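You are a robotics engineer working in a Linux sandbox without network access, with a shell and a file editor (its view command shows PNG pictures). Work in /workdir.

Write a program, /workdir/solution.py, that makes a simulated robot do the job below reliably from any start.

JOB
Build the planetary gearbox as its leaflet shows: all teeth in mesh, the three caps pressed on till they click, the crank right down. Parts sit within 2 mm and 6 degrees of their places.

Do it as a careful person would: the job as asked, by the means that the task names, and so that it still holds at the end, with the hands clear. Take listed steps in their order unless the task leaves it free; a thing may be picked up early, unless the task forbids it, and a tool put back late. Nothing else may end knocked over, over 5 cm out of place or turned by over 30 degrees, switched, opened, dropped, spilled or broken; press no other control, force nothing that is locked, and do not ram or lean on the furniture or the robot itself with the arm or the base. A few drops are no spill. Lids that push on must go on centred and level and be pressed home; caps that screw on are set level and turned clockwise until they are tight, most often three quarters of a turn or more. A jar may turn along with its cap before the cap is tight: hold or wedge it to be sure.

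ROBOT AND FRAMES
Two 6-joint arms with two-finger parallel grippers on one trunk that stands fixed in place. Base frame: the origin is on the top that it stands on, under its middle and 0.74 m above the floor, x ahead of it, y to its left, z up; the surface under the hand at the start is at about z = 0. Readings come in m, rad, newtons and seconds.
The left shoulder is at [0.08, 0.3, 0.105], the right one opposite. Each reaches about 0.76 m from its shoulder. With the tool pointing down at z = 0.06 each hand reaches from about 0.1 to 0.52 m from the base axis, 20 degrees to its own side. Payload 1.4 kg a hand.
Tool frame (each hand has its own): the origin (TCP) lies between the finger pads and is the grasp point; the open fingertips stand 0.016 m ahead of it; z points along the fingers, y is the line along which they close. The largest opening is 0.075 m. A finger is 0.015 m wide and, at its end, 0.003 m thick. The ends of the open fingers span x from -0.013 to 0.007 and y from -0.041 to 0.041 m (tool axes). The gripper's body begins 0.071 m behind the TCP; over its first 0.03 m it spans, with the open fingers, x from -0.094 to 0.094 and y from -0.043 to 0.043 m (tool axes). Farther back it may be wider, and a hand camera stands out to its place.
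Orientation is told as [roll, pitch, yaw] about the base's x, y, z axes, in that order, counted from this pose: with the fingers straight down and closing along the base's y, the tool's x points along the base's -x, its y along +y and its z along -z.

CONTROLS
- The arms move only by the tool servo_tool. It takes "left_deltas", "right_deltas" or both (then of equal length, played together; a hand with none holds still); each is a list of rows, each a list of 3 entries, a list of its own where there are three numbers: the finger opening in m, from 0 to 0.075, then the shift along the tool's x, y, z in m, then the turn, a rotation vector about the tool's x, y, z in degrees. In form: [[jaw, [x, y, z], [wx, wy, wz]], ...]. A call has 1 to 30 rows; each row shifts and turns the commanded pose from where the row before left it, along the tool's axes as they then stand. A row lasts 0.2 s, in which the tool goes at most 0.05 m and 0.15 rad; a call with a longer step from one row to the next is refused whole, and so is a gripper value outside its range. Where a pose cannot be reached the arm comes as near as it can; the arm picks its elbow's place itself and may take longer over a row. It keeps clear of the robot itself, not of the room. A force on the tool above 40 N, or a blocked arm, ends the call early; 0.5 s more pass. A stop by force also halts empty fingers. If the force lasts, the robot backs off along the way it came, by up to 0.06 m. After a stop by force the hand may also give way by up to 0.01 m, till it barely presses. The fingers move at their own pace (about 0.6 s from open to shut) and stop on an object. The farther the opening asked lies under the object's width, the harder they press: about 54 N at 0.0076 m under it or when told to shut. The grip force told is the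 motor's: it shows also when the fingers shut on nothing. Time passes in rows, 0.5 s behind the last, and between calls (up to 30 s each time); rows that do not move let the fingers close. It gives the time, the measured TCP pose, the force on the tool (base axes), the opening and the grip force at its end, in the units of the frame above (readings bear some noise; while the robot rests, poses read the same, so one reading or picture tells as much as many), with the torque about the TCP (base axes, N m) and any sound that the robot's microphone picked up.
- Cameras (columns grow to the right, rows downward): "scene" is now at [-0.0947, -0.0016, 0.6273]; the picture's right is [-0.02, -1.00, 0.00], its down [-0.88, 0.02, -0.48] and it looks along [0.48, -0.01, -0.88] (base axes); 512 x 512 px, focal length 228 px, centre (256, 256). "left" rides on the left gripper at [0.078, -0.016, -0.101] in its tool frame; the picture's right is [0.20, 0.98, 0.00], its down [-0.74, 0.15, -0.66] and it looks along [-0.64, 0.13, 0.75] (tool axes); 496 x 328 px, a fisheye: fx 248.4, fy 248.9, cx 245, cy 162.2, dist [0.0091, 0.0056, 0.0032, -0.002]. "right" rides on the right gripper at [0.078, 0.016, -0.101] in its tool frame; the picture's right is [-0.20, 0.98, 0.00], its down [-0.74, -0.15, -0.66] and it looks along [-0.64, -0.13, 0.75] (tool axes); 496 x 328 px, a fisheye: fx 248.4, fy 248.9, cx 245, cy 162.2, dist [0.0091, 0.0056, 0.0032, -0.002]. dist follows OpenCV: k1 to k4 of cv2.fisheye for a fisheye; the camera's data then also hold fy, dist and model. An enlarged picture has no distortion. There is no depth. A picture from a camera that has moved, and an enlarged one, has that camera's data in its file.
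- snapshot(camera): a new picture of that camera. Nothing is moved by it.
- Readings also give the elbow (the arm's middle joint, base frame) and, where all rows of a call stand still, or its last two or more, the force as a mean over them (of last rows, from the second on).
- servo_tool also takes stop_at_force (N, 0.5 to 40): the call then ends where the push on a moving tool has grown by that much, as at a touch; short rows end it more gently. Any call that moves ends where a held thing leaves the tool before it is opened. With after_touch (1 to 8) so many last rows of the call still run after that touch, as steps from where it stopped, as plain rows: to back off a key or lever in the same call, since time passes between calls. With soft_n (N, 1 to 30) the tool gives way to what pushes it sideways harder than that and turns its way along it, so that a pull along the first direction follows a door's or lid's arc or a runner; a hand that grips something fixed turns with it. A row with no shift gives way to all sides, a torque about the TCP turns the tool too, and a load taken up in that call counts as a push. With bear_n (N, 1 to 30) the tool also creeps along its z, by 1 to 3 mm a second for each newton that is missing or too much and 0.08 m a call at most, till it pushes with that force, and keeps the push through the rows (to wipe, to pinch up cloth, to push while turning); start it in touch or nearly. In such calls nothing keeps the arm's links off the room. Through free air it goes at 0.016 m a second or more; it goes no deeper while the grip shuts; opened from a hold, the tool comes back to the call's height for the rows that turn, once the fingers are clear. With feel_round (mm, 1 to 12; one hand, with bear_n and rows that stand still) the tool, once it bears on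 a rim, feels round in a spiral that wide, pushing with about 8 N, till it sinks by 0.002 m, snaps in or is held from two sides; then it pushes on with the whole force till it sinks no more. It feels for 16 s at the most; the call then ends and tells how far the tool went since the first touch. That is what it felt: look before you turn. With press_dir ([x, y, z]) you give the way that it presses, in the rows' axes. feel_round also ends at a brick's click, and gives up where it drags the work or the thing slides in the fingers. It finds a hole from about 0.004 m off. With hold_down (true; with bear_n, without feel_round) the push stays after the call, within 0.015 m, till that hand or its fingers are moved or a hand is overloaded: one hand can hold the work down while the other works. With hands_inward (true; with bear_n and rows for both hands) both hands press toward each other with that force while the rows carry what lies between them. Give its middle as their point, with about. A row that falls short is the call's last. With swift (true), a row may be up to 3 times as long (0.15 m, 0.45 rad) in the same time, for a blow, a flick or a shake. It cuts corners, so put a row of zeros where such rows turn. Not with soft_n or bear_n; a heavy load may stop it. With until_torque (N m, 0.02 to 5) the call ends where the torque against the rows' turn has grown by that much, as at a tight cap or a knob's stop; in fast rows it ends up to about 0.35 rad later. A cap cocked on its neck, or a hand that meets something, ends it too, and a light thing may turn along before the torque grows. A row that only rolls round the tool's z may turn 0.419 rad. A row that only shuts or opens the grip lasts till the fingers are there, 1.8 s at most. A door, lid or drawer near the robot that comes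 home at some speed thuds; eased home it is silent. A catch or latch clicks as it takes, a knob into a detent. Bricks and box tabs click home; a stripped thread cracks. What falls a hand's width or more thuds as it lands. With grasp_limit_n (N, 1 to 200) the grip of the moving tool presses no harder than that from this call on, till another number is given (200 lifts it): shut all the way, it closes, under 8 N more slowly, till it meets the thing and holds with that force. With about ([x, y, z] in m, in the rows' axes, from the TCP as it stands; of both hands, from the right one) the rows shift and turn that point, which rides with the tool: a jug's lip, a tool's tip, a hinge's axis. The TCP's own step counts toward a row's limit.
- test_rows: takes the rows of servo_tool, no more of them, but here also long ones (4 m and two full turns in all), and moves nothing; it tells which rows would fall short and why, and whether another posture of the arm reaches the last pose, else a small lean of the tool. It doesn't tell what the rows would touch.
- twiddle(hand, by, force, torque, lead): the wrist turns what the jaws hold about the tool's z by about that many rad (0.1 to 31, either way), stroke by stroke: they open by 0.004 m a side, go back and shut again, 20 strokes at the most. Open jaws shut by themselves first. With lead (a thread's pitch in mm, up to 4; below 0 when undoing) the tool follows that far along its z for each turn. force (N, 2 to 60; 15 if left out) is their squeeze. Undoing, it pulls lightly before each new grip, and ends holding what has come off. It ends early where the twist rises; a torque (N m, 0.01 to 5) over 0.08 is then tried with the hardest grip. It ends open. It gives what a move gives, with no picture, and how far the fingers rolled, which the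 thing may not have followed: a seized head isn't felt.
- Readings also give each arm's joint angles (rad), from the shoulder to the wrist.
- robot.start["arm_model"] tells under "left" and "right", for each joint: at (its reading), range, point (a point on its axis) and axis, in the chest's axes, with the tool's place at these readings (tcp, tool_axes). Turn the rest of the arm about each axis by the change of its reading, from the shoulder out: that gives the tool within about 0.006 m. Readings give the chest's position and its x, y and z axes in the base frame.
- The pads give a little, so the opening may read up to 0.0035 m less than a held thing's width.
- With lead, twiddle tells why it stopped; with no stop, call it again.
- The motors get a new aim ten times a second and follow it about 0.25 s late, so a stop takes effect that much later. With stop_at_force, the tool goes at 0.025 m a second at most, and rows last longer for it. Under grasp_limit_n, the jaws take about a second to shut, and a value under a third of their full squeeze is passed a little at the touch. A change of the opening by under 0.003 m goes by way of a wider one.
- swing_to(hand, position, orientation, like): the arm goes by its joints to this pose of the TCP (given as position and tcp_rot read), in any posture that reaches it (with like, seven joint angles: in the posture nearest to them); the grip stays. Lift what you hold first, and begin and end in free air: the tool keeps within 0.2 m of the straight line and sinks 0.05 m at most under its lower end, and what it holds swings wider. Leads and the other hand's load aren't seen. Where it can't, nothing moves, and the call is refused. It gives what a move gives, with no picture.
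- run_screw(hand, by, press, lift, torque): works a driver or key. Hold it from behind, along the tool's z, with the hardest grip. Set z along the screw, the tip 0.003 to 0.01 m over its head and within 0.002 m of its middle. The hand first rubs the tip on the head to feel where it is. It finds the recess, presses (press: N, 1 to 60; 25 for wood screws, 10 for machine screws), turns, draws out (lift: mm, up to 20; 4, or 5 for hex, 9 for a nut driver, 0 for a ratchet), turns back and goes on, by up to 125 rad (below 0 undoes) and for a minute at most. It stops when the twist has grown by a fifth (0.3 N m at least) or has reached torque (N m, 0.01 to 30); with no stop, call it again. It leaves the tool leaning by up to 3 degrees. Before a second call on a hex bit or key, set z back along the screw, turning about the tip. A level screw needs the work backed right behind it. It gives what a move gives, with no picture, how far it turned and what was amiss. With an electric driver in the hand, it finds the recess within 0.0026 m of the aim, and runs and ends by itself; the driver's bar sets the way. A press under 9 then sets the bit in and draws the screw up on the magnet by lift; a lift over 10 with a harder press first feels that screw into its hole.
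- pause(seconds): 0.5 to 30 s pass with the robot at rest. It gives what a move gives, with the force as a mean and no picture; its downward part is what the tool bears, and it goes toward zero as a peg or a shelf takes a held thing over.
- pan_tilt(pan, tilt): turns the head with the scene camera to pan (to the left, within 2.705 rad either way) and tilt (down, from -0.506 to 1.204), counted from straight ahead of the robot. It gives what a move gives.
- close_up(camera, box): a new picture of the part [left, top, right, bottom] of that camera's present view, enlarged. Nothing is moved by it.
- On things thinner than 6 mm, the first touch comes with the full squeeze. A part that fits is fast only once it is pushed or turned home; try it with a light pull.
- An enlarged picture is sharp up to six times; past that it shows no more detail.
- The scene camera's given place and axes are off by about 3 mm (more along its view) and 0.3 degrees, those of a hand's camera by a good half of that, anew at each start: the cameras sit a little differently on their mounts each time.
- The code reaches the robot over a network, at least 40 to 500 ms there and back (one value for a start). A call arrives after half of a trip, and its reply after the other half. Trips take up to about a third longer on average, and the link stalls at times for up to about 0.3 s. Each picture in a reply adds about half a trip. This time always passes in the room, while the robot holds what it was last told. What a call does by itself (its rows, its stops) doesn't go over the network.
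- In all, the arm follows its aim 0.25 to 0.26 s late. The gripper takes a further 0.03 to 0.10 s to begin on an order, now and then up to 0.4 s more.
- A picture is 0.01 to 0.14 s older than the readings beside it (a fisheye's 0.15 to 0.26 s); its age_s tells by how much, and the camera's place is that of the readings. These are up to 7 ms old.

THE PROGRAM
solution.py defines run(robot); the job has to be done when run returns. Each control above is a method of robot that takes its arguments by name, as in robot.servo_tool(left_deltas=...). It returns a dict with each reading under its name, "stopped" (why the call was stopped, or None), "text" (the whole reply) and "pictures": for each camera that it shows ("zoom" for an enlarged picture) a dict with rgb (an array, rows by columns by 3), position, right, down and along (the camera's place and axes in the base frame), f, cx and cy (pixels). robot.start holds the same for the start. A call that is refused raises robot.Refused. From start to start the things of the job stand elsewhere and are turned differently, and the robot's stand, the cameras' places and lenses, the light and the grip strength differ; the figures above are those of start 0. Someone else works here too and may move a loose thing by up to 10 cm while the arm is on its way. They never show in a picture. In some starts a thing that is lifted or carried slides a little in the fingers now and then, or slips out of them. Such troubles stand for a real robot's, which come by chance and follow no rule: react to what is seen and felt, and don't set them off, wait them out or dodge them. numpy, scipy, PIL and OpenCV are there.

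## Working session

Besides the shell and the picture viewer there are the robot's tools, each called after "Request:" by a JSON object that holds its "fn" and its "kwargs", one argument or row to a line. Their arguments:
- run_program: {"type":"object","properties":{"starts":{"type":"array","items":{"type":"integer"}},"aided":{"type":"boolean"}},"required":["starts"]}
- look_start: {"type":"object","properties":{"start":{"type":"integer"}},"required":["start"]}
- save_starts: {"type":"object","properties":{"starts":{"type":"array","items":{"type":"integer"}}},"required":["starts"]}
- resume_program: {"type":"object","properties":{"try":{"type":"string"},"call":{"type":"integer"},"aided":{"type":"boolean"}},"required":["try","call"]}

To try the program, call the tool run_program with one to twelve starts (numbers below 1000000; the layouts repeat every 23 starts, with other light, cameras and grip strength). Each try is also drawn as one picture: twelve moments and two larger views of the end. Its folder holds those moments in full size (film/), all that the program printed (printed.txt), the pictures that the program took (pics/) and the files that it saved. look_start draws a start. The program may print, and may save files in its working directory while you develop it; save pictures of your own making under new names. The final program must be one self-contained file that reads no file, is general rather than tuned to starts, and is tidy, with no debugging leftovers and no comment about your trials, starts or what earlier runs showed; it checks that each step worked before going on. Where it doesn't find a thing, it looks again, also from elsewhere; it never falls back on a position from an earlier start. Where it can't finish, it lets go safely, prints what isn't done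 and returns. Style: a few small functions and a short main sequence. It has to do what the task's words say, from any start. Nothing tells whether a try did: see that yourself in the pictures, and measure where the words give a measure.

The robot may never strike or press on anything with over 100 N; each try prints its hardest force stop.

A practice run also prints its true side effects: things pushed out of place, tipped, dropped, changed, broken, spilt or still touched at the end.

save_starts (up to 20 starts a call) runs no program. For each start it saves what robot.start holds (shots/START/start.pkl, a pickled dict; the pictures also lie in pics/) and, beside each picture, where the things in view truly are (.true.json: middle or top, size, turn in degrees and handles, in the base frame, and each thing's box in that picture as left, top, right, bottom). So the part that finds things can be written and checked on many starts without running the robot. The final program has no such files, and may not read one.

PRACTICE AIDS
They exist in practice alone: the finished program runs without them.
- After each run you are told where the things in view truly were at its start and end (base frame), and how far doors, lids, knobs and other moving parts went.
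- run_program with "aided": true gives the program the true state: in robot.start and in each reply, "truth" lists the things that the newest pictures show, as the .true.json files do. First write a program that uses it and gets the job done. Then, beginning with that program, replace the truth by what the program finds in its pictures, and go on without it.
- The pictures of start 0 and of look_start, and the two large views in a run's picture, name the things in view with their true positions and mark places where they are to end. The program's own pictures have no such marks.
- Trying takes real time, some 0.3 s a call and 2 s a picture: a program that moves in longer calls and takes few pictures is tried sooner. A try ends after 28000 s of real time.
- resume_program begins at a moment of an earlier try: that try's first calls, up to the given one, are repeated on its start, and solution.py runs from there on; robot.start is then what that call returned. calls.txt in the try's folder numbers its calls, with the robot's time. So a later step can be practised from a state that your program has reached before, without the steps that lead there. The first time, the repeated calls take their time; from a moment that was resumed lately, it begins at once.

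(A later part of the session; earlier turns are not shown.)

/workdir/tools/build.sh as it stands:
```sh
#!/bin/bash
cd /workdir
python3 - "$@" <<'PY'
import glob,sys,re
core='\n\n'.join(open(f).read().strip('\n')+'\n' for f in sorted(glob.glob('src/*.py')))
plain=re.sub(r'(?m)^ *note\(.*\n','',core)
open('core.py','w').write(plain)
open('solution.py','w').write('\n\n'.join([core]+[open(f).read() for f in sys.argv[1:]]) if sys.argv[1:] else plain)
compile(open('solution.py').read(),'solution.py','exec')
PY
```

```bash
cd /workdir && cat src/20_meshes.py src/30_vision.py src/50_kinematics.py
```

```text
# ---------------------------------------------------------------- meshes

class Mesh:
    """A surface of quads, made of lofts: stacks of closed outlines with equally many corners.
    What is whiter than its surroundings by more than the glare is taken for a reflection in it."""

    def __init__(self, lofts, creases=True, glare=256):
        quads, edges, nv, nq = [], [], 0, 0
        for m, n, _ in map(np.shape, lofts):
            v, q = nv + np.arange(m * n).reshape(m, n), nq + np.arange((m - 1) * n).reshape(m - 1, n)
            w = np.roll(v, -1, 1)
            quads.append(np.stack([v[:-1], w[:-1], w[1:], v[1:]], -1).reshape(-1, 4))
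            edges.append(np.stack([v[1:-1], w[1:-1], q[:-1], q[1:]], -1).reshape(-1, 4))
            edges.append(np.stack([v[:-1], v[1:], q, np.roll(q, 1, 1)], -1).reshape(-1, 4))
            nv, nq = nv + v.size, nq + q.size
        self.lofts, self.glare, self.vertices = lofts, glare, np.vstack([L.reshape(-1, 3) for L in lofts])
        self.edges, self.quads = np.vstack(edges), self.vertices[np.vstack(quads)]
        across = np.cross(self.quads[:, 2] - self.quads[:, 0], self.quads[:, 3] - self.quads[:, 1])
        self.middles, self.normals, self.areas = self.quads.mean(1), unit(across), norm(across, axis=1)
        self.sharp = creases & ((self.normals[self.edges[:, 2]] * self.normals[self.edges[:, 3]]).sum(1) < 0.6)

    def scatter(self, count):
        """Points spread over the surface."""
        chance = np.random.default_rng(0)
        a, b, c, d = chance.choice(self.quads, count, p=self.areas / self.areas.sum()).transpose(1, 0, 2)
        s, t = chance.random((2, count, 1))
        return (a + s * (b - a)) * (1 - t) + (d + s * (c - d)) * t

    def facing(self, T):
        """Which quads face the camera; T is the mesh's pose in the camera's axes."""
        return ((inv(T)[:3, 3] - self.middles) * self.normals).sum(1) > 0

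    def hides(self, T, points):
        """Which of the points (camera axes) lie behind the mesh."""
        front = self.facing(T)
        quads, normals = apply(T, self.quads[front]), self.normals[front] @ T[:3, :3].T
        near = (points - 0.4 * MM * unit(points)).astype(np.float32)
        hidden = near @ normals.T.astype(np.float32) < np.float32((quads.mean(1) * normals).sum(1) - 0.03 * MM)
        for i in range(4):
            hidden &= near @ unit(np.cross(quads[:, i], quads[:, i - 1])).T.astype(np.float32) >= 0
        return hidden.any(1)

    def outline(self, pose, view, others=(), count=700):
        """Points (mesh axes) on the edges that a view shows, their normals in the picture and their spacing."""
        T = view.inverse @ pose
        left, right = self.facing(T)[self.edges[:, 2:]].T
        ends = view.project(pose, self.vertices)[self.edges[:, :2]]
        inside = ((ends.max(1) > 0) & (ends.min(1) < len(view.rgb))).all(1) & view.covers(ends, -1500).all(1)
        shown = ((left != right) | (left & self.sharp)) & inside
        along = ends[shown, 1] - ends[shown, 0]
        way = np.r_[0, np.cumsum(norm(along, axis=1))]
        spacing = max(1.5, way[-1] / count)
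        i, t = np.divmod(np.interp(np.arange(0.5, way[-1], spacing), way, np.arange(len(way))), 1)
        i = i.astype(int)
        first, last = self.vertices[self.edges[shown, :2][i].T]
        points, rim = first + t[:, None] * (last - first), (left != right)[shown][i]
        uv = view.project(pose, points)
        keep = view.covers(uv, 5)
        for mesh, where in [(self, pose), *others]:
            keep[keep] = ~mesh.hides(view.inverse @ where, apply(T, points[keep]))
        keep &= rim | (KDTree(uv[keep & rim]).query(uv)[0] > 3.5)
        return points[keep], unit(along[i[keep]])[:, ::-1] * (1, -1), spacing


def arc(radius, first, last, count, at=(0, 0)):
    angles = np.linspace(first, last, count) * DEG
    return radius * np.c_[np.cos(angles), np.sin(angles)] + at


def loft(sections):
    """Sections are (outline, height), in millimetres."""
    return np.array([np.c_[xy, np.full(len(xy), z)] for xy, z in sections]) * MM


def lathe(profile, sides=48, at=(0, 0)):
    return loft([(arc(r, 0, 360, sides + 1, at)[:-1], z) for r, z in profile])


def solid(*sections):
    (bottom, low), (top, high) = sections[0], sections[-1]
    return loft([(0 * bottom + bottom.mean(0), low), *sections, (0 * top + top.mean(0), high)])


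def mirrored(*half):
    return np.vstack([np.multiply(half, (1.0, -1.0)), half[::-1]])


def around(piece, count, first=0.0):
    return [apply(rz(first + k * TAU / count), piece) for k in range(count)]


def teeth(count, full, thin, low):
    full, thin = mirrored(*full), mirrored(*thin)
    return around(solid((thin, low), (full, low + 1.85), (full, low + 12.15), (thin, low + 14)), count)


def base_mesh():
    plate = np.vstack([arc(14.1, 0, 90, 9, (57.9, 57.9)) @ rz(-k * TAU / 4)[:2, :2] for k in range(4)])
    seat = lathe([(15, 8.5), (14.45, 8.5), (14.45, 11.3), (11.45, 11.3), (11.45, 8.5), (11, 8.5)])
    post = lathe([(9, 8.5), (8, 8.5), (8, 16), (5, 16), (5, 30), (4.33, 31), (3.4, 31), (3.4, 43.6), (2.43, 45),
                  (0, 45)], 24, (33.75, 0))
    ledge, wall, lip = (mirrored((a, 9), (b, 9)) for a, b in ((55.9, 62.4), (62.4, 67), (63.95, 67)))
    return Mesh([solid((plate, 2.1), (plate, 8.5)), seat, *around(post, 3, TAU / 4),
                 *around(solid((ledge, 8.5), (ledge, 16)), 3, -TAU / 4),
                 *around(solid((wall, 8.5), (wall, 19.8), (lip, 22.1)), 3, -TAU / 4)])


def bearing_mesh():
    seal = [(9.37, 7), (9.37, 6.95), (6.04, 6.95), (6.04, 7)]
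    return Mesh([lathe([(5, 0.2), (11, 0.2), (11, 7), *seal, (4, 7), (4, 0.2), (5, 0.2)])], glare=45)


def ring_mesh():
    return Mesh([lathe([(57, 0), (61.8, 0), (61.8, 14), (55.64, 14), (55.64, 0), (57, 0)], 84),
                 *teeth(42, [(50.96, 0.93), (55.6, 3.37)], [(52.13, 0.34), (55.6, 1.3)], 0)])


def planet_mesh():
    full, thin = [(15.4, 1.98), (18.2, 2.04), (21.06, 0.59)], [(15.4, 0.68), (17.5, 0.62), (19.74, 0.2)]
    return Mesh([lathe([(7, 0), (15.7, 0), (15.7, 14), (5.84, 14), (5.84, 0), (7, 0)], 30), *teeth(15, full, thin, 0)])


def sun_mesh():
    return Mesh([lathe([(0, 0), (2.7, 0), (3.7, 1), (3.7, 6.85), (11.88, 6.85), (11.88, 20.85), (9.03, 20.85),
                        (9.03, 40.7), (8, 42.1), (0, 42.1)], 36),
                 lathe([(7.1, 42.1), (6.96, 42.1), (6.96, 52), (5.44, 54), (0, 54)], 6),
                 *teeth(12, [(11.6, 1.76), (14.5, 2.01), (17.29, 0.54)], [(11.6, 0.6), (14, 0.58), (16, 0.19)], 6.85)])


def carrier_mesh():
    third = np.vstack([arc(9, 0, 180, 13, (0, 51.9)), arc(18, 120, 180, 9)])
    shape = np.vstack([third @ rz(-k * TAU / 3)[:2, :2] for k in range(3)])
    return Mesh([solid((shape, 0), (shape, 4.5)), lathe([(10, 4.5), (9.45, 4.5), (9.45, 0)]),
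                 *around(lathe([(4.5, 4.5), (3.8, 4.5), (3.8, 0)], 24, (33.75, 0)), 3, TAU / 4)])


def cap_mesh():
    return Mesh([lathe([(0, 8.7), (3.85, 8.7), (3.85, 0), (8, 0), (8, 11.58), (7, 12.13), (0, 13)])])


def crank_mesh():
    shape = np.vstack([arc(9, -85.2, 85.2, 17, (48, 0)), arc(13, 85.2, 274.8, 25)])
    return Mesh([solid((shape, 0), (shape, 9.4)), lathe([(8, 9.4), (7.5, 9.4), (7.5, 0)], 6),
                 lathe([(6.65, 9.4), (7.94, 30.1), (6.56, 32.3), (0, 32.3)], 32, (48, 0))])


# Sections of a finger in the tool's axes (mm): z, front, back, inner face, outer face in front and at the back.
FINGER = np.array([[-71, 6.5, -80, 4, 25, 15], [-43.3, 6.5, -55.7, 2.66, 21.24, 12], [-9.7, 6.6, -26.4, 0.6, 7.23, 6.5],
                   [13.7, 6.6, -5.5, -0.14, 3.29, 2.8], [15.2, 6.6, -3.75, 0.05, 2.65, 2.4],
                   [15.7, 4.15, -2.85, 0.26, 1.8, 1.8]])


def finger_mesh(gap):
    one = solid(*[(np.array([(back, inner), (front, inner), (front, thick), (back, thin)]) + (0, gap / 2 / MM), z)
                  for z, front, back, inner, thick, thin in FINGER])
    return Mesh([one, one[:, ::-1] * (1, -1, 1)], creases=False)
# ---------------------------------------------------------------- fitting meshes to pictures

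Fit = namedtuple("Fit", "pose score length")
NEAR_REACHES, FAR_REACHES = (10, 5, 3, 2), (16, 10, 6, 4, 3, 2)


def camera_pose(picture):
    axes = np.c_[picture["right"], picture["down"], picture["along"]]
    return frame(picture["position"], Rotation.from_matrix(axes).as_matrix())


def hues(rgb):
    """Logarithms of red over green and of green over blue."""
    return -np.diff(np.log(rgb + np.float32(4)), axis=-1)


class View:
    """A picture without distortion, with its camera's pose and colour cast."""

    def __init__(self, picture, pose, cast=0.0):
        self.rgb, self.pose, self.cast = picture["rgb"].astype(np.float32), pose, cast
        self.f, self.centre = picture["f"], np.array([picture["cx"], picture["cy"]]) - 0.5
        self.white = np.median(self.rgb[::8, ::8].min(2))

    @property
    def inverse(self):
        return inv(self.pose)

    def pixels(self, seen):
        return self.centre + self.f * seen[..., :2] / np.maximum(seen[..., 2:], MM)

    def project(self, pose, points):
        return self.pixels(apply(self.inverse @ pose, points))

    def covers(self, uv, margin=0):
        return ((uv >= margin) & (uv <= len(self.rgb) - 1 - margin)).all(-1)

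    def sample(self, uv):
        return cv2.remap(self.rgb, uv.astype(np.float32), None, cv2.INTER_CUBIC, borderMode=cv2.BORDER_REPLICATE)

    def edges_near(self, uv, normals, reach, glare):
        """Offsets along the normals and weights of the three clearest colour steps near each pixel."""
        steps = np.arange(-reach - 2, reach + 2.1, 0.5)
        line, aside = uv[:, None] + steps[:, None] * normals[:, None], normals[:, None, ::-1] * (1, -1)
        colour = sum(self.sample(line + k * aside) for k in (-1, 0, 1))
        colour /= np.maximum(1, colour.min(2, keepdims=True) / 3 / (self.white + glare))
        slope = norm(colour[:, 4:] + colour[:, 3:-1] - colour[:, 1:-3] - colour[:, :-4], axis=2) / 9
        a, b, c = slope[:, :-2], slope[:, 1:-1], slope[:, 2:]
        peaks = b * ((b >= a) & (b > c) & (b > 3) & (b > 0.25 * b.max(1, keepdims=True)))
        offsets = steps[3:-3] + 0.25 * (a - c) / np.minimum(a - 2 * b + c, -1e-3)
        best = np.argsort(-peaks, 1)[:, :3]
        clear = np.clip(colour.mean((1, 2))[:, None] / 27, 8, 15)
        weights = np.minimum(peaks / clear, 1) * (peaks / (peaks.max(1, keepdims=True) + 1e-6))**0.8
        return np.take_along_axis(offsets, best, 1), np.take_along_axis(weights, best, 1)


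class Match:
    """A mesh's edges in one view, paired with the colour steps near them."""

    def __init__(self, view, pose, points, normals, reach, glare):
        self.view, self.points, self.normals, self.uv = view, points, normals, view.project(pose, points)
        self.offsets, self.weights = view.edges_near(self.uv, normals, reach, glare)

    def equations(self, pose, spread):
        """For each point: its motion with the pose, how many pixels it is off, and its weight."""
        T = self.view.inverse @ pose
        seen = apply(T, self.points)
        misses = self.offsets - ((self.view.pixels(seen) - self.uv) * self.normals).sum(1, keepdims=True)
        weights = self.weights * np.maximum(1 - (misses / spread)**2, 0)**2
        slant = (self.normals * seen[:, :2]).sum(1) / seen[:, 2]
        shift = self.view.f / seen[:, 2:] * np.c_[self.normals, -slant] @ T[:3, :3]
        likeliest = np.arange(len(seen)), weights.argmax(1)
        return np.c_[shift, np.cross(self.points, shift), misses[likeliest], weights[likeliest]]


def fit(mesh, guess, views, others=(), reaches=NEAR_REACHES, doubt=(0.02, 0.02, 0.02, 0.2, 0.2, 0.2)):
    """The pose near the guess at which the mesh's edges lie on those in the views, and how well (0 to 1)."""
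    pose, prior = guess, np.diag(1 / np.square(doubt))
    for k, reach in enumerate(reaches):
        if k % 2 == 0:
            outlines = [(view, *mesh.outline(pose, view, others)) for view in views]
        matches = [Match(view, pose, points, normals, reach, mesh.glare)
                   for view, points, normals, _ in outlines if len(points) > 15]
        if not matches:
            return Fit(guess, 0.0, 1e3)
        for spread in reach * np.array([1.8, 1.4, 1.1, 0.9, 0.75]):
            rows = np.vstack([match.equations(pose, spread) for match in matches])
            J, miss, weight = rows[:, :6], rows[:, 6], rows[:, 7] / spread**2
            step = solve(J.T * weight @ J + prior, J.T @ (weight * miss) + prior @ twist(inv(pose) @ guess))
            pose = pose @ untwist(step)
    return Fit(pose, rows[:, 7].mean(), sum(len(points) * spacing for _, points, _, spacing in outlines))


def slide(mesh, guess, view, others, distance, level=False):
    """The guess shifted by up to a distance, across the view or level, to where most of its edges meet colour steps."""
    points, normals, _ = mesh.outline(guess, view, others, 400)
    size = int(len(view.rgb) / max(2.0, view.f * distance / (view.inverse @ guess)[2, 3] / 20))
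    small = cv2.resize(view.rgb, (size, size), interpolation=cv2.INTER_AREA)
    slopes = cv2.Sobel(small, -1, 1, 0) + 1j * cv2.Sobel(small, -1, 0, 1)
    grain = np.pad((slopes**2).sum(2) / ((abs(slopes)**2).sum(2) + 60**2), 1)
    shifts = np.mgrid[-20:21, -20:21].reshape(2, -1).T * distance / 20 @ (frame() if level else view.pose)[:3, :2].T
    uv = view.project(frame(), apply(guess, points) + shifts[:, None])
    u, v = ((uv + 0.5) * size / len(view.rgb) + 1).clip(0, size + 1).astype(int).T
    return frame(shifts[((normals @ (1, -1j))**2 @ grain[v, u]).real.argmax()]) @ guess
# ---------------------------------------------------------------- arm kinematics

UPPER_ARM, FOREARM, FOREARM_BEND, WRIST = 0.264, 0.25224, 0.2402, 0.074
SHOULDER_OUT, SHOULDER_UP = 0.02, 0.105
FINGERS_DOWN, FINGERTIPS = ry(np.pi), frame((0, 0, 0.013))
WRIST_TO_TOOL = FINGERS_DOWN @ frame((0.044, 0, 0.166))
LOWEST = np.array([-2.55, -1.5, 0.42, -1.51, -1.5, -2.03])
HIGHEST = np.array([2.55, 2.03, 3.02, 1.51, 1.5, 2.03])


def forward(foot, q):
    """Tool pose for the joint angles heading, shoulder, elbow, wrist pitch, wrist roll and spin."""
    fore, pitch = q[1] + q[2] - FOREARM_BEND, q[1] + q[2] + q[3] - np.pi
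    out = SHOULDER_OUT + UPPER_ARM * np.sin(q[1]) + FOREARM * np.sin(fore) - WRIST * np.sin(pitch)
    up = SHOULDER_UP + UPPER_ARM * np.cos(q[1]) + FOREARM * np.cos(fore) - WRIST * np.cos(pitch)
    return frame(foot) @ rz(q[0]) @ frame((out, 0, up)) @ ry(pitch) @ rx(q[4]) @ rz(q[5]) @ WRIST_TO_TOOL


def backward(foot, T):
    """Joint angles for a tool pose; beyond reach the arm comes out straight."""
    W = T @ inv(WRIST_TO_TOOL)
    x, y, z = W[:3, 3] - foot
    heading = np.arctan2(y, x)
    R = rz(-heading) @ W
    pitch, roll, spin = np.arctan2(R[0, 2], R[2, 2]), -np.arcsin(R[1, 2]), np.arctan2(R[1, 0], R[1, 1])
    out, up = np.hypot(x, y) - SHOULDER_OUT + WRIST * np.sin(pitch), z - SHOULDER_UP + WRIST * np.cos(pitch)
    bend = np.arccos(np.clip((out**2 + up**2 - UPPER_ARM**2 - FOREARM**2) / (2 * UPPER_ARM * FOREARM), -1, 1))
    shoulder = np.arctan2(out, up) - np.arctan2(FOREARM * np.sin(bend), UPPER_ARM + FOREARM * np.cos(bend))
    elbow = bend + FOREARM_BEND
    return np.array([heading, shoulder, elbow, pitch + np.pi - shoulder - elbow, roll, spin])


def jacobian(foot, q, point):
    """How a point that rides on the tool shifts and turns with each joint."""
    riding = inv(forward(foot, q)) @ frame(point)
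    return np.array([between(frame(point), forward(foot, q + d) @ riding) for d in 1e-5 * np.eye(6)]).T / 1e-5
```

```bash
cd /workdir && cat dev/resume.py | head -5; cat dev/run1.py; tools/build.sh dev/log.py dev/resume.py dev/run1.py
```

```text
RESUME = None
_run = run
_Bench = Bench
def Bench(robot):
    if not RESUME: return _Bench(robot)
    DEV['calls'] = RESUME[1]
    b = load('/workdir/runs/%s/ckpt_%d.pkl' % RESUME[:2], robot)
    for k, v in dict(setbacks=0, sought=[], leaflets=np.zeros(TABLE_SIZE, bool)).items(): b.__dict__.setdefault(k, v)
    for a in b.arms:
        a.__dict__.setdefault('height', TRAVEL_HEIGHT)
    b.tried = []
    Arm.find_own_fingers = lambda self: True
    return b
_accomplish = accomplish
def accomplish(bench, steps):
    k = len(STEPS) - len(steps)
    if k < len(bench.fitted): return True
    if RESUME and len(RESUME) > 2 and k > RESUME[2]: return False
    return _accomplish(bench, steps)
ATTEMPTS = 6
def run(robot):
    try: _run(Counting(robot))
    except Exception: say(traceback.format_exc()[-900:])
    say('END call', DEV['calls'], 'cpu%.0f' % time.process_time())
```

Request:
{"fn": "run_program", "kwargs": {
  "starts": [126,140,141,142,143,144,145,146,148,149,161,162],
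  "aided": true
}}

```text
start 126: the program ran to its end; ended at 717 s after 660 calls; force stops 0; side effects: none; picture: runs/032_start126/film.png
truly, at the start (base frame, m): gearbox base middle [0.264, -0.193, 0.023], turned -99.0 degrees; red-sealed bearing middle [0.227, -0.326, 0.022], turned -90.0 degrees; ring gear middle [0.409, 0.042, 0.007], turned -166.0 degrees; planet gear middle [0.105, -0.155, 0.007], turned -75.0 degrees; planet gear middle [0.174, -0.029, 0.007], turned 127.0 degrees; planet gear middle [0.271, 0.077, 0.007], turned 17.0 degrees; sun gear middle [0.348, -0.455, 0.027], turned 61.0 degrees; three-armed carrier middle [0.36, -0.358, 0.022], turned -82.0 degrees; crank middle [0.408, -0.233, 0.017], turned -48.0 degrees; post cap middle [0.374, -0.141, 0.007], turned 72.0 degrees; post cap middle [0.479, -0.101, 0.007], turned 77.0 degrees; post cap middle [0.434, -0.165, 0.007], turned 28.0 degrees; thumb nut middle [0.33, 0.285, 0.015], turned -90.0 degrees; thumb nut middle [0.33, 0.225, 0.015], turned -90.0 degrees; slatted cowl middle [0.36, 0.385, 0.01], turned -90.0 degrees; gearbox parts board middle [0.305, -0.36, 0.012], turned -90.0 degrees
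truly, at the end (base frame, m): gearbox base middle [0.265, -0.201, 0.023], turned -99.0 degrees; red-sealed bearing middle [0.265, -0.201, 0.013], turned -63.0 degrees; ring gear middle [0.264, -0.201, 0.024], turned -139.0 degrees; planet gear middle [0.298, -0.206, 0.024], turned -86.0 degrees; planet gear middle [0.252, -0.169, 0.024], turned 83.0 degrees; planet gear middle [0.243, -0.227, 0.024], turned -15.0 degrees; sun gear middle [0.265, -0.201, 0.037], turned 116.0 degrees; three-armed carrier middle [0.278, -0.203, 0.034], turned -99.0 degrees; crank middle [0.289, -0.204, 0.067], turned -8.0 degrees; post cap middle [0.243, -0.227, 0.043], turned 49.0 degrees; post cap middle [0.252, -0.169, 0.043], turned -37.0 degrees; burnt hotend middle [0.232, 0.552, 0.024], turned -90.0 degrees; hotend rest middle [0.225, 0.58, 0.012], turned -90.0 degrees; hotend clamp middle [0.34, 0.57, 0.007], turned -90.0 degrees; cooling fan middle [0.345, 0.485, 0.005], turned -90.0 degrees; black-sealed bearing middle [0.005, -0.653, 0.022], turned -90.0 degrees
The gearbox is built.

start 140: the program ran to its end; ended at 985 s after 645 calls; force stops 0; side effects: none; picture: runs/032_start140/film.png
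truly, at the start (base frame, m): gearbox base middle [0.26, -0.273, 0.023], turned -59.0 degrees; red-sealed bearing middle [0.227, -0.426, 0.022], turned -90.0 degrees; ring gear middle [0.384, -0.021, 0.007], turned -67.0 degrees; planet gear middle [0.185, -0.133, 0.007], turned -76.0 degrees; planet gear middle [0.238, -0.028, 0.007], turned -71.0 degrees; planet gear middle [0.127, -0.003, 0.007], turned 4.0 degrees; sun gear middle [0.282, -0.568, 0.027], turned 57.0 degrees; three-armed carrier middle [0.36, -0.458, 0.022], turned -82.0 degrees; crank middle [0.397, -0.303, 0.017], turned 95.0 degrees; post cap middle [0.443, -0.197, 0.007], turned 124.0 degrees; post cap middle [0.405, -0.211, 0.007], turned 63.0 degrees; post cap middle [0.357, -0.141, 0.007], turned 148.0 degrees; slatted cowl middle [0.36, 0.285, 0.01], turned -90.0 degrees; cooling fan middle [0.345, 0.385, 0.005], turned -90.0 degrees; printhead leaflet middle [0.559, 0.31, 0.133], turned -90.0 degrees; thumb nut middle [0.33, 0.185, 0.015], turned -90.0 degrees
truly, at the end (base frame, m): gearbox base middle [0.264, -0.269, 0.023], turned -58.0 degrees; ring gear middle [0.265, -0.269, 0.024], turned -95.0 degrees; planet gear middle [0.293, -0.251, 0.024], turned -86.0 degrees; planet gear middle [0.234, -0.253, 0.024], turned -135.0 degrees; planet gear middle [0.266, -0.303, 0.024], turned -84.0 degrees; sun gear middle [0.264, -0.269, 0.037], turned 89.0 degrees; three-armed carrier middle [0.275, -0.262, 0.034], turned -58.0 degrees; crank middle [0.243, -0.258, 0.067], turned 151.0 degrees; post cap middle [0.265, -0.303, 0.043], turned 48.0 degrees; post cap middle [0.293, -0.251, 0.043], turned 95.0 degrees; new hotend middle [0.232, 0.508, 0.024], turned -90.0 degrees; burnt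 hotend middle [0.232, 0.452, 0.024], turned -90.0 degrees; hotend rest middle [0.225, 0.48, 0.012], turned -90.0 degrees; hotend clamp middle [0.34, 0.47, 0.007], turned -90.0 degrees; cooling fan middle [0.345, 0.385, 0.005], turned -90.0 degrees; black-sealed bearing middle [0.005, -0.753, 0.022], turned -90.0 degrees
The gearbox is built.

start 141: the program ran to its end; ended at 866 s after 705 calls; force stops 0; side effects: none; picture: runs/032_start141/film.png
truly, at the start (base frame, m): gearbox base middle [0.29, -0.26, 0.023], turned -90.0 degrees; ring gear middle [0.396, -0.059, 0.007], turned -80.0 degrees; planet gear middle [0.176, -0.144, 0.007], turned -31.0 degrees; planet gear middle [0.273, -0.074, 0.007], turned -45.0 degrees; planet gear middle [0.125, -0.068, 0.007], turned -149.0 degrees; sun gear middle [0.184, -0.553, 0.014], turned -35.0 degrees; three-armed carrier middle [0.292, -0.428, 0.022], turned -87.0 degrees; crank middle [0.436, -0.368, 0.017], turned -74.0 degrees; post cap middle [0.466, -0.288, 0.007], turned 3.0 degrees; post cap middle [0.427, -0.202, 0.007], turned -18.0 degrees; post cap middle [0.421, -0.289, 0.007], turned -94.0 degrees; slatted cowl middle [0.36, 0.285, 0.01], turned -90.0 degrees; cooling fan middle [0.345, 0.385, 0.005], turned -90.0 degrees; printhead leaflet middle [0.559, 0.31, 0.133], turned -90.0 degrees; thumb nut middle [0.33, 0.185, 0.015], turned -90.0 degrees; thumb nut middle [0.33, 0.125, 0.015], turned -90.0 degrees
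truly, at the end (base frame, m): gearbox base middle [0.295, -0.261, 0.023], turned -89.0 degrees; red-sealed bearing middle [0.295, -0.261, 0.013], turned -125.0 degrees; ring gear middle [0.295, -0.261, 0.024], turned -105.0 degrees; planet gear middle [0.329, -0.26, 0.024], turned -31.0 degrees; planet gear middle [0.278, -0.232, 0.024], turned -79.0 degrees; planet gear middle [0.278, -0.29, 0.024], turned 139.0 degrees; sun gear middle [0.296, -0.26, 0.037], turned -172.0 degrees; three-armed carrier middle [0.308, -0.26, 0.034], turned -89.0 degrees; crank middle [0.319, -0.259, 0.067], turned 3.0 degrees; post cap middle [0.278, -0.29, 0.043], turned 80.0 degrees; post cap middle [0.277, -0.232, 0.043], turned -75.0 degrees; new hotend middle [0.232, 0.508, 0.024], turned -90.0 degrees; hotend rest middle [0.225, 0.48, 0.012], turned -90.0 degrees; burnt hotend middle [0.232, 0.452, 0.024], turned -90.0 degrees; hotend clamp middle [0.34, 0.47, 0.007], turned -90.0 degrees; cooling fan middle [0.345, 0.385, 0.005], turned -90.0 degrees
The gearbox is built.

start 142: the program ran to its end; ended at 977 s after 781 calls; force stops 0; side effects: none; picture: runs/032_start142/film.png
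truly, at the start (base frame, m): gearbox base middle [0.264, -0.268, 0.023], turned -87.0 degrees; red-sealed bearing middle [0.235, -0.455, 0.022], turned -82.0 degrees; ring gear middle [0.34, -0.034, 0.007], turned 91.0 degrees; planet gear middle [0.129, -0.208, 0.007], turned 77.0 degrees; planet gear middle [0.234, -0.092, 0.007], turned 108.0 degrees; planet gear middle [0.177, 0.014, 0.007], turned -173.0 degrees; sun gear middle [0.297, -0.606, 0.014], turned 10.0 degrees; three-armed carrier middle [0.371, -0.469, 0.022], turned -74.0 degrees; crank middle [0.431, -0.364, 0.017], turned -10.0 degrees; post cap middle [0.439, -0.297, 0.007], turned -28.0 degrees; post cap middle [0.449, -0.193, 0.007], turned -112.0 degrees; post cap middle [0.424, -0.129, 0.007], turned 159.0 degrees; slatted cowl middle [0.36, 0.285, 0.01], turned -90.0 degrees; cooling fan middle [0.345, 0.385, 0.005], turned -90.0 degrees; printhead leaflet middle [0.559, 0.31, 0.133], turned -90.0 degrees; thumb nut middle [0.33, 0.185, 0.015], turned -90.0 degrees
truly, at the end (base frame, m): gearbox base middle [0.269, -0.272, 0.023], turned -88.0 degrees; ring gear middle [0.269, -0.272, 0.024], turned 54.0 degrees; planet gear middle [0.302, -0.27, 0.024], turned 76.0 degrees; planet gear middle [0.251, -0.243, 0.024], turned 76.0 degrees; planet gear middle [0.253, -0.302, 0.024], turned 124.0 degrees; sun gear middle [0.268, -0.272, 0.037], turned -59.0 degrees; three-armed carrier middle [0.281, -0.271, 0.034], turned -88.0 degrees; crank middle [0.291, -0.272, 0.067], turned 1.0 degrees; post cap middle [0.251, -0.243, 0.043], turned 171.0 degrees; post cap middle [0.253, -0.302, 0.043], turned 141.0 degrees; new hotend middle [0.232, 0.508, 0.024], turned -90.0 degrees; hotend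 rest middle [0.225, 0.48, 0.012], turned -90.0 degrees; burnt hotend middle [0.232, 0.452, 0.024], turned -90.0 degrees; hotend clamp middle [0.34, 0.47, 0.007], turned -90.0 degrees; cooling fan middle [0.345, 0.385, 0.005], turned -90.0 degrees; black-sealed bearing middle [0.005, -0.753, 0.022], turned -90.0 degrees
The gearbox is built.

start 143: the program ran to its end; ended at 955 s after 766 calls; force stops 0; side effects: none; picture: runs/032_start143/film.png
truly, at the start (base frame, m): gearbox base middle [0.189, 0.026, 0.023], turned -51.0 degrees; red-sealed bearing middle [0.241, -0.147, 0.022], turned -91.0 degrees; ring gear middle [0.373, 0.242, 0.007], turned -75.0 degrees; planet gear middle [0.18, 0.174, 0.007], turned -80.0 degrees; planet gear middle [0.255, 0.192, 0.007], turned -80.0 degrees; planet gear middle [0.201, 0.284, 0.007], turned 105.0 degrees; sun gear middle [0.133, -0.161, 0.027], turned -15.0 degrees; three-armed carrier middle [0.373, -0.181, 0.022], turned -83.0 degrees; crank middle [0.345, 0.069, 0.017], turned -119.0 degrees; post cap middle [0.358, 0.139, 0.007], turned -144.0 degrees; post cap middle [0.41, 0.086, 0.007], turned 108.0 degrees; post cap middle [0.382, -0.061, 0.007], turned -110.0 degrees; thumb nut middle [0.33, 0.425, 0.015], turned -90.0 degrees; gearbox parts board middle [0.318, -0.182, 0.012], turned -91.0 degrees; thumb nut middle [0.33, 0.485, 0.015], turned -90.0 degrees; reject tray middle [0.22, 0.435, 0.013], turned -90.0 degrees
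truly, at the end (base frame, m): gearbox base middle [0.187, 0.02, 0.023], turned -50.0 degrees; ring gear middle [0.187, 0.021, 0.024], turned -123.0 degrees; planet gear middle [0.213, 0.042, 0.024], turned -105.0 degrees; planet gear middle [0.155, 0.032, 0.024], turned -105.0 degrees; planet gear middle [0.193, -0.013, 0.024], turned 15.0 degrees; sun gear middle [0.187, 0.021, 0.037], turned 41.0 degrees; three-armed carrier middle [0.197, 0.029, 0.034], turned -50.0 degrees; crank middle [0.191, -0.002, 0.067], turned -80.0 degrees; post cap middle [0.213, 0.042, 0.043], turned -178.0 degrees; post cap middle [0.193, -0.013, 0.043], turned 89.0 degrees; post cap middle [0.155, 0.032, 0.043], turned -70.0 degrees; thumb nut middle [0.33, 0.485, 0.015], turned -90.0 degrees; slatted cowl middle [0.36, 0.585, 0.01], turned -90.0 degrees; reject tray middle [0.22, 0.435, 0.013], turned -90.0 degrees; thumb nut middle [0.33, 0.425, 0.015], turned -90.0 degrees; black-sealed bearing middle [0.005, -0.517, 0.022], turned -90.0 degrees
The gearbox is built.

start 144: the program ran to its end; ended at 823 s after 684 calls; force stops 0; side effects: none; picture: runs/032_start144/film.png
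truly, at the start (base frame, m): gearbox base middle [0.303, -0.224, 0.023], turned -84.0 degrees; red-sealed bearing middle [0.231, -0.427, 0.022], turned -85.0 degrees; ring gear middle [0.384, -0.032, 0.007], turned -84.0 degrees; planet gear middle [0.169, -0.211, 0.007], turned 107.0 degrees; planet gear middle [0.213, -0.056, 0.007], turned -18.0 degrees; planet gear middle [0.101, -0.091, 0.007], turned 9.0 degrees; sun gear middle [0.155, -0.485, 0.027], turned -27.0 degrees; three-armed carrier middle [0.366, -0.447, 0.022], turned -77.0 degrees; crank middle [0.471, -0.374, 0.017], turned -84.0 degrees; post cap middle [0.456, -0.125, 0.007], turned 172.0 degrees; post cap middle [0.423, -0.208, 0.007], turned 68.0 degrees; post cap middle [0.415, -0.157, 0.007], turned -86.0 degrees; slatted cowl middle [0.36, 0.285, 0.01], turned -90.0 degrees; cooling fan middle [0.345, 0.385, 0.005], turned -90.0 degrees; printhead leaflet middle [0.559, 0.31, 0.133], turned -90.0 degrees; thumb nut middle [0.33, 0.185, 0.015], turned -90.0 degrees
truly, at the end (base frame, m): gearbox base middle [0.308, -0.224, 0.023], turned -83.0 degrees; ring gear middle [0.308, -0.225, 0.024], turned -44.0 degrees; planet gear middle [0.342, -0.22, 0.024], turned 127.0 degrees; planet gear middle [0.288, -0.197, 0.024], turned -40.0 degrees; planet gear middle [0.295, -0.255, 0.024], turned -64.0 degrees; sun gear middle [0.308, -0.225, 0.037], turned 65.0 degrees; three-armed carrier middle [0.321, -0.223, 0.034], turned -83.0 degrees; crank middle [0.331, -0.222, 0.067], turned 6.0 degrees; post cap middle [0.295, -0.255, 0.043], turned 84.0 degrees; post cap middle [0.288, -0.197, 0.043], turned -65.0 degrees; new hotend middle [0.232, 0.508, 0.024], turned -90.0 degrees;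 hotend rest middle [0.225, 0.48, 0.012], turned -90.0 degrees; burnt hotend middle [0.232, 0.452, 0.024], turned -90.0 degrees; hotend clamp middle [0.34, 0.47, 0.007], turned -90.0 degrees; cooling fan middle [0.345, 0.385, 0.005], turned -90.0 degrees; black-sealed bearing middle [0.005, -0.753, 0.022], turned -90.0 degrees
Fitting the bearing: the right arm stopped: stopped in row 13 (right hand): the held thing left the tool; the commanded pose is now the measured one.
The gearbox is built.

start 145: the program ran to its end; ended at 1066 s after 745 calls; force stops 0; side effects: none; picture: runs/032_start145/film.png
truly, at the start (base frame, m): gearbox base middle [0.266, -0.242, 0.023], turned -89.0 degrees; red-sealed bearing middle [0.191, -0.428, 0.022], turned -84.0 degrees; ring gear middle [0.385, -0.048, 0.007], turned 18.0 degrees; planet gear middle [0.152, -0.084, 0.007], turned -161.0 degrees; planet gear middle [0.127, -0.163, 0.007], turned -149.0 degrees; planet gear middle [0.257, -0.047, 0.007], turned -51.0 degrees; sun gear middle [0.257, -0.57, 0.027], turned 35.0 degrees; three-armed carrier middle [0.326, -0.448, 0.022], turned -76.0 degrees; crank middle [0.424, -0.315, 0.017], turned -43.0 degrees; post cap middle [0.445, -0.157, 0.007], turned -106.0 degrees; post cap middle [0.387, -0.236, 0.007], turned 132.0 degrees; post cap middle [0.439, -0.225, 0.007], turned 146.0 degrees; slatted cowl middle [0.36, 0.285, 0.01], turned -90.0 degrees; cooling fan middle [0.345, 0.385, 0.005], turned -90.0 degrees; printhead leaflet middle [0.559, 0.31, 0.133], turned -90.0 degrees; thumb nut middle [0.33, 0.185, 0.015], turned -90.0 degrees
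truly, at the end (base frame, m): gearbox base middle [0.271, -0.242, 0.023], turned -91.0 degrees; red-sealed bearing middle [0.271, -0.242, 0.013], turned -71.0 degrees; ring gear middle [0.27, -0.241, 0.024], turned -60.0 degrees; planet gear middle [0.254, -0.213, 0.024], turned 170.0 degrees; planet gear middle [0.304, -0.242, 0.024], turned -165.0 degrees; planet gear middle [0.254, -0.271, 0.024], turned -72.0 degrees; sun gear middle [0.271, -0.243, 0.037], turned 118.0 degrees; three-armed carrier middle [0.284, -0.242, 0.034], turned -91.0 degrees; crank middle [0.293, -0.243, 0.067], turned -1.0 degrees; post cap middle [0.254, -0.271, 0.043], turned 158.0 degrees; post cap middle [0.254, -0.213, 0.043], turned 76.0 degrees; new hotend middle [0.232, 0.508, 0.024], turned -90.0 degrees; hotend rest middle [0.225, 0.48, 0.012], turned -90.0 degrees; burnt hotend middle [0.232, 0.452, 0.024], turned -90.0 degrees; hotend clamp middle [0.34, 0.47, 0.007], turned -90.0 degrees; cooling fan middle [0.345, 0.385, 0.005], turned -90.0 degrees
Fitting the ring gear: the ring gear is not where it was.
The gearbox is built.

start 146: the program ran to its end; ended at 1194 s after 778 calls; force stops 0; side effects: none; picture: runs/032_start146/film.png
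truly, at the start (base frame, m): gearbox base middle [0.293, -0.231, 0.023], turned 0.0 degrees; red-sealed bearing middle [0.155, -0.449, 0.022], turned -94.0 degrees; ring gear middle [0.398, -0.06, 0.007], turned 28.0 degrees; planet gear middle [0.147, -0.167, 0.007], turned 97.0 degrees; planet gear middle [0.232, -0.098, 0.007], turned 106.0 degrees; planet gear middle [0.147, -0.036, 0.007], turned 63.0 degrees; sun gear middle [0.346, -0.356, 0.027], turned 153.0 degrees; three-armed carrier middle [0.286, -0.489, 0.022], turned -86.0 degrees; crank middle [0.445, -0.37, 0.017], turned -174.0 degrees; post cap middle [0.476, -0.314, 0.007], turned -28.0 degrees; post cap middle [0.451, -0.228, 0.007], turned -69.0 degrees; post cap middle [0.413, -0.295, 0.007], turned 41.0 degrees; slatted cowl middle [0.36, 0.285, 0.01], turned -90.0 degrees; cooling fan middle [0.345, 0.385, 0.005], turned -90.0 degrees; printhead leaflet middle [0.559, 0.31, 0.133], turned -90.0 degrees; thumb nut middle [0.33, 0.185, 0.015], turned -90.0 degrees
truly, at the end (base frame, m): gearbox base middle [0.297, -0.229, 0.023], turned 0.0 degrees; ring gear middle [0.297, -0.229, 0.024], turned 50.0 degrees; planet gear middle [0.268, -0.245, 0.024], turned 99.0 degrees; planet gear middle [0.297, -0.195, 0.024], turned 96.0 degrees; planet gear middle [0.326, -0.245, 0.024], turned 1.0 degrees; sun gear middle [0.296, -0.229, 0.037], turned -157.0 degrees; three-armed carrier middle [0.296, -0.215, 0.034], turned 0.0 degrees; crank middle [0.275, -0.24, 0.067], turned -152.0 degrees; post cap middle [0.326, -0.245, 0.043], turned -59.0 degrees; post cap middle [0.297, -0.195, 0.043], turned -168.0 degrees; new hotend middle [0.232, 0.508, 0.024], turned -90.0 degrees; hotend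 rest middle [0.225, 0.48, 0.012], turned -90.0 degrees; burnt hotend middle [0.232, 0.452, 0.024], turned -90.0 degrees; hotend clamp middle [0.34, 0.47, 0.007], turned -90.0 degrees; cooling fan middle [0.345, 0.385, 0.005], turned -90.0 degrees; black-sealed bearing middle [0.005, -0.753, 0.022], turned -90.0 degrees
Fitting the sun gear: the sun gear is not in the hand.
Fitting the sun gear: the right arm stopped: stopped in row 1 (right hand): the held thing left the tool; the commanded pose is now the measured one.
The gearbox is built.

start 148: the program ran to its end; ended at 1168 s after 797 calls; force stops 0; side effects: none; picture: runs/032_start148/film.png
truly, at the start (base frame, m): gearbox base middle [0.232, 0.044, 0.023], turned -34.0 degrees; red-sealed bearing middle [0.224, -0.18, 0.022], turned -86.0 degrees; ring gear middle [0.357, 0.237, 0.007], turned -85.0 degrees; planet gear middle [0.166, 0.195, 0.007], turned 168.0 degrees; planet gear middle [0.23, 0.287, 0.007], turned -85.0 degrees; planet gear middle [0.365, 0.34, 0.007], turned 89.0 degrees; sun gear middle [0.256, -0.356, 0.014], turned 30.0 degrees; three-armed carrier middle [0.359, -0.204, 0.022], turned -78.0 degrees; crank middle [0.411, -0.055, 0.017], turned 38.0 degrees; post cap middle [0.464, 0.027, 0.007], turned 124.0 degrees; post cap middle [0.367, 0.023, 0.007], turned 151.0 degrees; post cap middle [0.39, 0.104, 0.007], turned -112.0 degrees; gearbox parts board middle [0.304, -0.209, 0.012], turned -86.0 degrees; thumb nut middle [0.33, 0.425, 0.015], turned -90.0 degrees; thumb nut middle [0.33, 0.485, 0.015], turned -90.0 degrees; reject tray middle [0.22, 0.435, 0.013], turned -90.0 degrees
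truly, at the end (base frame, m): gearbox base middle [0.242, 0.041, 0.023], turned -35.0 degrees; ring gear middle [0.242, 0.041, 0.024], turned -125.0 degrees; planet gear middle [0.261, 0.069, 0.024], turned 128.0 degrees; planet gear middle [0.208, 0.044, 0.024], turned -162.0 degrees; planet gear middle [0.256, 0.01, 0.024], turned 32.0 degrees; sun gear middle [0.241, 0.041, 0.037], turned -6.0 degrees; three-armed carrier middle [0.249, 0.052, 0.034], turned -35.0 degrees; crank middle [0.255, 0.059, 0.067], turned 55.0 degrees; post cap middle [0.256, 0.01, 0.043], turned 120.0 degrees; post cap middle [0.261, 0.069, 0.043], turned -171.0 degrees; post cap middle [0.208, 0.044, 0.043], turned -32.0 degrees; slatted cowl middle [0.36, 0.585, 0.01], turned -90.0 degrees; thumb nut middle [0.33, 0.485, 0.015], turned -90.0 degrees; cooling fan middle [0.345, 0.685, 0.005], turned -90.0 degrees; black-sealed bearing middle [0.005, -0.517, 0.022], turned -90.0 degrees; reject tray middle [0.22, 0.435, 0.013], turned -90.0 degrees
Fitting the cap: the cap is not where it was.
The gearbox is built.

start 149: the program ran to its end; ended at 822 s after 736 calls; force stops 0; side effects: none; picture: runs/032_start149/film.png
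truly, at the start (base frame, m): gearbox base middle [0.264, -0.193, 0.023], turned -99.0 degrees; red-sealed bearing middle [0.227, -0.326, 0.022], turned -90.0 degrees; ring gear middle [0.409, 0.042, 0.007], turned -166.0 degrees; planet gear middle [0.105, -0.155, 0.007], turned -75.0 degrees; planet gear middle [0.174, -0.029, 0.007], turned 127.0 degrees; planet gear middle [0.271, 0.077, 0.007], turned 17.0 degrees; sun gear middle [0.348, -0.455, 0.027], turned 61.0 degrees; three-armed carrier middle [0.36, -0.358, 0.022], turned -82.0 degrees; crank middle [0.408, -0.233, 0.017], turned -48.0 degrees; post cap middle [0.374, -0.141, 0.007], turned 72.0 degrees; post cap middle [0.479, -0.101, 0.007], turned 77.0 degrees; post cap middle [0.434, -0.165, 0.007], turned 28.0 degrees; thumb nut middle [0.33, 0.285, 0.015], turned -90.0 degrees; thumb nut middle [0.33, 0.225, 0.015], turned -90.0 degrees; slatted cowl middle [0.36, 0.385, 0.01], turned -90.0 degrees; gearbox parts board middle [0.305, -0.36, 0.012], turned -90.0 degrees
truly, at the end (base frame, m): gearbox base middle [0.266, -0.203, 0.023], turned -100.0 degrees; red-sealed bearing middle [0.266, -0.203, 0.013], turned -66.0 degrees; ring gear middle [0.267, -0.202, 0.024], turned -119.0 degrees; planet gear middle [0.3, -0.208, 0.024], turned -75.0 degrees; planet gear middle [0.255, -0.171, 0.024], turned 91.0 degrees; planet gear middle [0.245, -0.229, 0.024], turned -28.0 degrees; sun gear middle [0.267, -0.203, 0.037], turned 104.0 degrees; three-armed carrier middle [0.28, -0.205, 0.034], turned -100.0 degrees; crank middle [0.29, -0.207, 0.067], turned -11.0 degrees; post cap middle [0.245, -0.228, 0.043], turned 50.0 degrees; post cap middle [0.255, -0.171, 0.043], turned -46.0 degrees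; burnt hotend middle [0.232, 0.552, 0.024], turned -90.0 degrees; hotend rest middle [0.225, 0.58, 0.012], turned -90.0 degrees; hotend clamp middle [0.34, 0.57, 0.007], turned -90.0 degrees; cooling fan middle [0.345, 0.485, 0.005], turned -90.0 degrees; black-sealed bearing middle [0.005, -0.653, 0.022], turned -90.0 degrees
The gearbox is built.

start 161: the program ran to its end; ended at 1072 s after 823 calls; force stops 0; side effects: none; picture: runs/032_start161/film.png
truly, at the start (base frame, m): gearbox base middle [0.24, -0.063, 0.023], turned -105.0 degrees; red-sealed bearing middle [0.294, -0.247, 0.022], turned -79.0 degrees; ring gear middle [0.422, 0.123, 0.007], turned -81.0 degrees; planet gear middle [0.205, 0.071, 0.007], turned -161.0 degrees; planet gear middle [0.224, 0.162, 0.007], turned -74.0 degrees; planet gear middle [0.097, 0.141, 0.007], turned 34.0 degrees; sun gear middle [0.237, -0.236, 0.025], turned -102.0 degrees; three-armed carrier middle [0.43, -0.252, 0.022], turned -71.0 degrees; crank middle [0.431, -0.133, 0.017], turned 154.0 degrees; post cap middle [0.357, -0.024, 0.007], turned -100.0 degrees; post cap middle [0.472, 0.022, 0.007], turned 52.0 degrees; post cap middle [0.41, -0.001, 0.007], turned -124.0 degrees; thumb nut middle [0.33, 0.325, 0.015], turned -90.0 degrees; gearbox parts board middle [0.377, -0.265, 0.012], turned -79.0 degrees; thumb nut middle [0.33, 0.385, 0.015], turned -90.0 degrees; reject tray middle [0.22, 0.335, 0.013], turned -90.0 degrees
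truly, at the end (base frame, m): gearbox base middle [0.242, -0.062, 0.023], turned -105.0 degrees; ring gear middle [0.242, -0.062, 0.024], turned -133.0 degrees; planet gear middle [0.275, -0.071, 0.024], turned -129.0 degrees; planet gear middle [0.234, -0.03, 0.024], turned -106.0 degrees; planet gear middle [0.219, -0.086, 0.024], turned 37.0 degrees; sun gear middle [0.242, -0.063, 0.037], turned -79.0 degrees; three-armed carrier middle [0.255, -0.066, 0.034], turned -105.0 degrees; crank middle [0.225, -0.079, 0.067], turned -135.0 degrees; post cap middle [0.275, -0.071, 0.043], turned -125.0 degrees; post cap middle [0.219, -0.086, 0.043], turned -14.0 degrees; post cap middle [0.234, -0.03, 0.043], turned -174.0 degrees; cooling fan middle [0.345, 0.585, 0.005], turned -90.0 degrees; black-sealed bearing middle [0.005, -0.553, 0.022], turned -90.0 degrees; slatted cowl middle [0.36, 0.485, 0.01], turned -90.0 degrees; hotend rest middle [0.225, 0.68, 0.012], turned -90.0 degrees; black-sealed bearing middle [0.005, -0.617, 0.022], turned -90.0 degrees
Fitting the cap: the cap is not where it was.
The gearbox is built.

start 162: the program ran to its end; ended at 867 s after 733 calls; force stops 0; side effects: none; picture: runs/032_start162/film.png
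truly, at the start (base frame, m): gearbox base middle [0.163, 0.026, 0.023], turned -141.0 degrees; red-sealed bearing middle [0.241, -0.19, 0.022], turned -70.0 degrees; ring gear middle [0.389, 0.295, 0.007], turned 170.0 degrees; planet gear middle [0.306, 0.146, 0.007], turned -101.0 degrees; planet gear middle [0.135, 0.204, 0.007], turned -135.0 degrees; planet gear middle [0.25, 0.326, 0.007], turned 32.0 degrees; sun gear middle [0.153, -0.187, 0.027], turned 149.0 degrees; three-armed carrier middle [0.377, -0.176, 0.022], turned -62.0 degrees; crank middle [0.313, 0.032, 0.017], turned -44.0 degrees; post cap middle [0.442, 0.165, 0.007], turned -170.0 degrees; post cap middle [0.457, -0.016, 0.007], turned 87.0 degrees; post cap middle [0.413, -0.043, 0.007], turned -125.0 degrees; gearbox parts board middle [0.326, -0.196, 0.012], turned -70.0 degrees; thumb nut middle [0.33, 0.425, 0.015], turned -90.0 degrees; thumb nut middle [0.33, 0.485, 0.015], turned -90.0 degrees; reject tray middle [0.22, 0.435, 0.013], turned -90.0 degrees
truly, at the end (base frame, m): gearbox base middle [0.171, 0.035, 0.023], turned -141.0 degrees; ring gear middle [0.171, 0.035, 0.024], turned 96.0 degrees; planet gear middle [0.182, 0.066, 0.024], turned -123.0 degrees; planet gear middle [0.192, 0.008, 0.024], turned -121.0 degrees; planet gear middle [0.138, 0.029, 0.024], turned -1.0 degrees; sun gear middle [0.17, 0.034, 0.037], turned -171.0 degrees; three-armed carrier middle [0.175, 0.047, 0.034], turned -21.0 degrees; crank middle [0.185, 0.017, 0.067], turned -51.0 degrees; post cap middle [0.137, 0.029, 0.043], turned 123.0 degrees; post cap middle [0.183, 0.066, 0.043], turned 80.0 degrees; slatted cowl middle [0.36, 0.585, 0.01], turned -90.0 degrees; thumb nut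 middle [0.33, 0.485, 0.015], turned -90.0 degrees; cooling fan middle [0.345, 0.685, 0.005], turned -90.0 degrees; reject tray middle [0.22, 0.435, 0.013], turned -90.0 degrees; black-sealed bearing middle [0.005, -0.517, 0.022], turned -90.0 degrees; thumb nut middle [0.33, 0.425, 0.015], turned -90.0 degrees
Fitting the planet gear: the planet gear is not where it was.
The gearbox is built.
```

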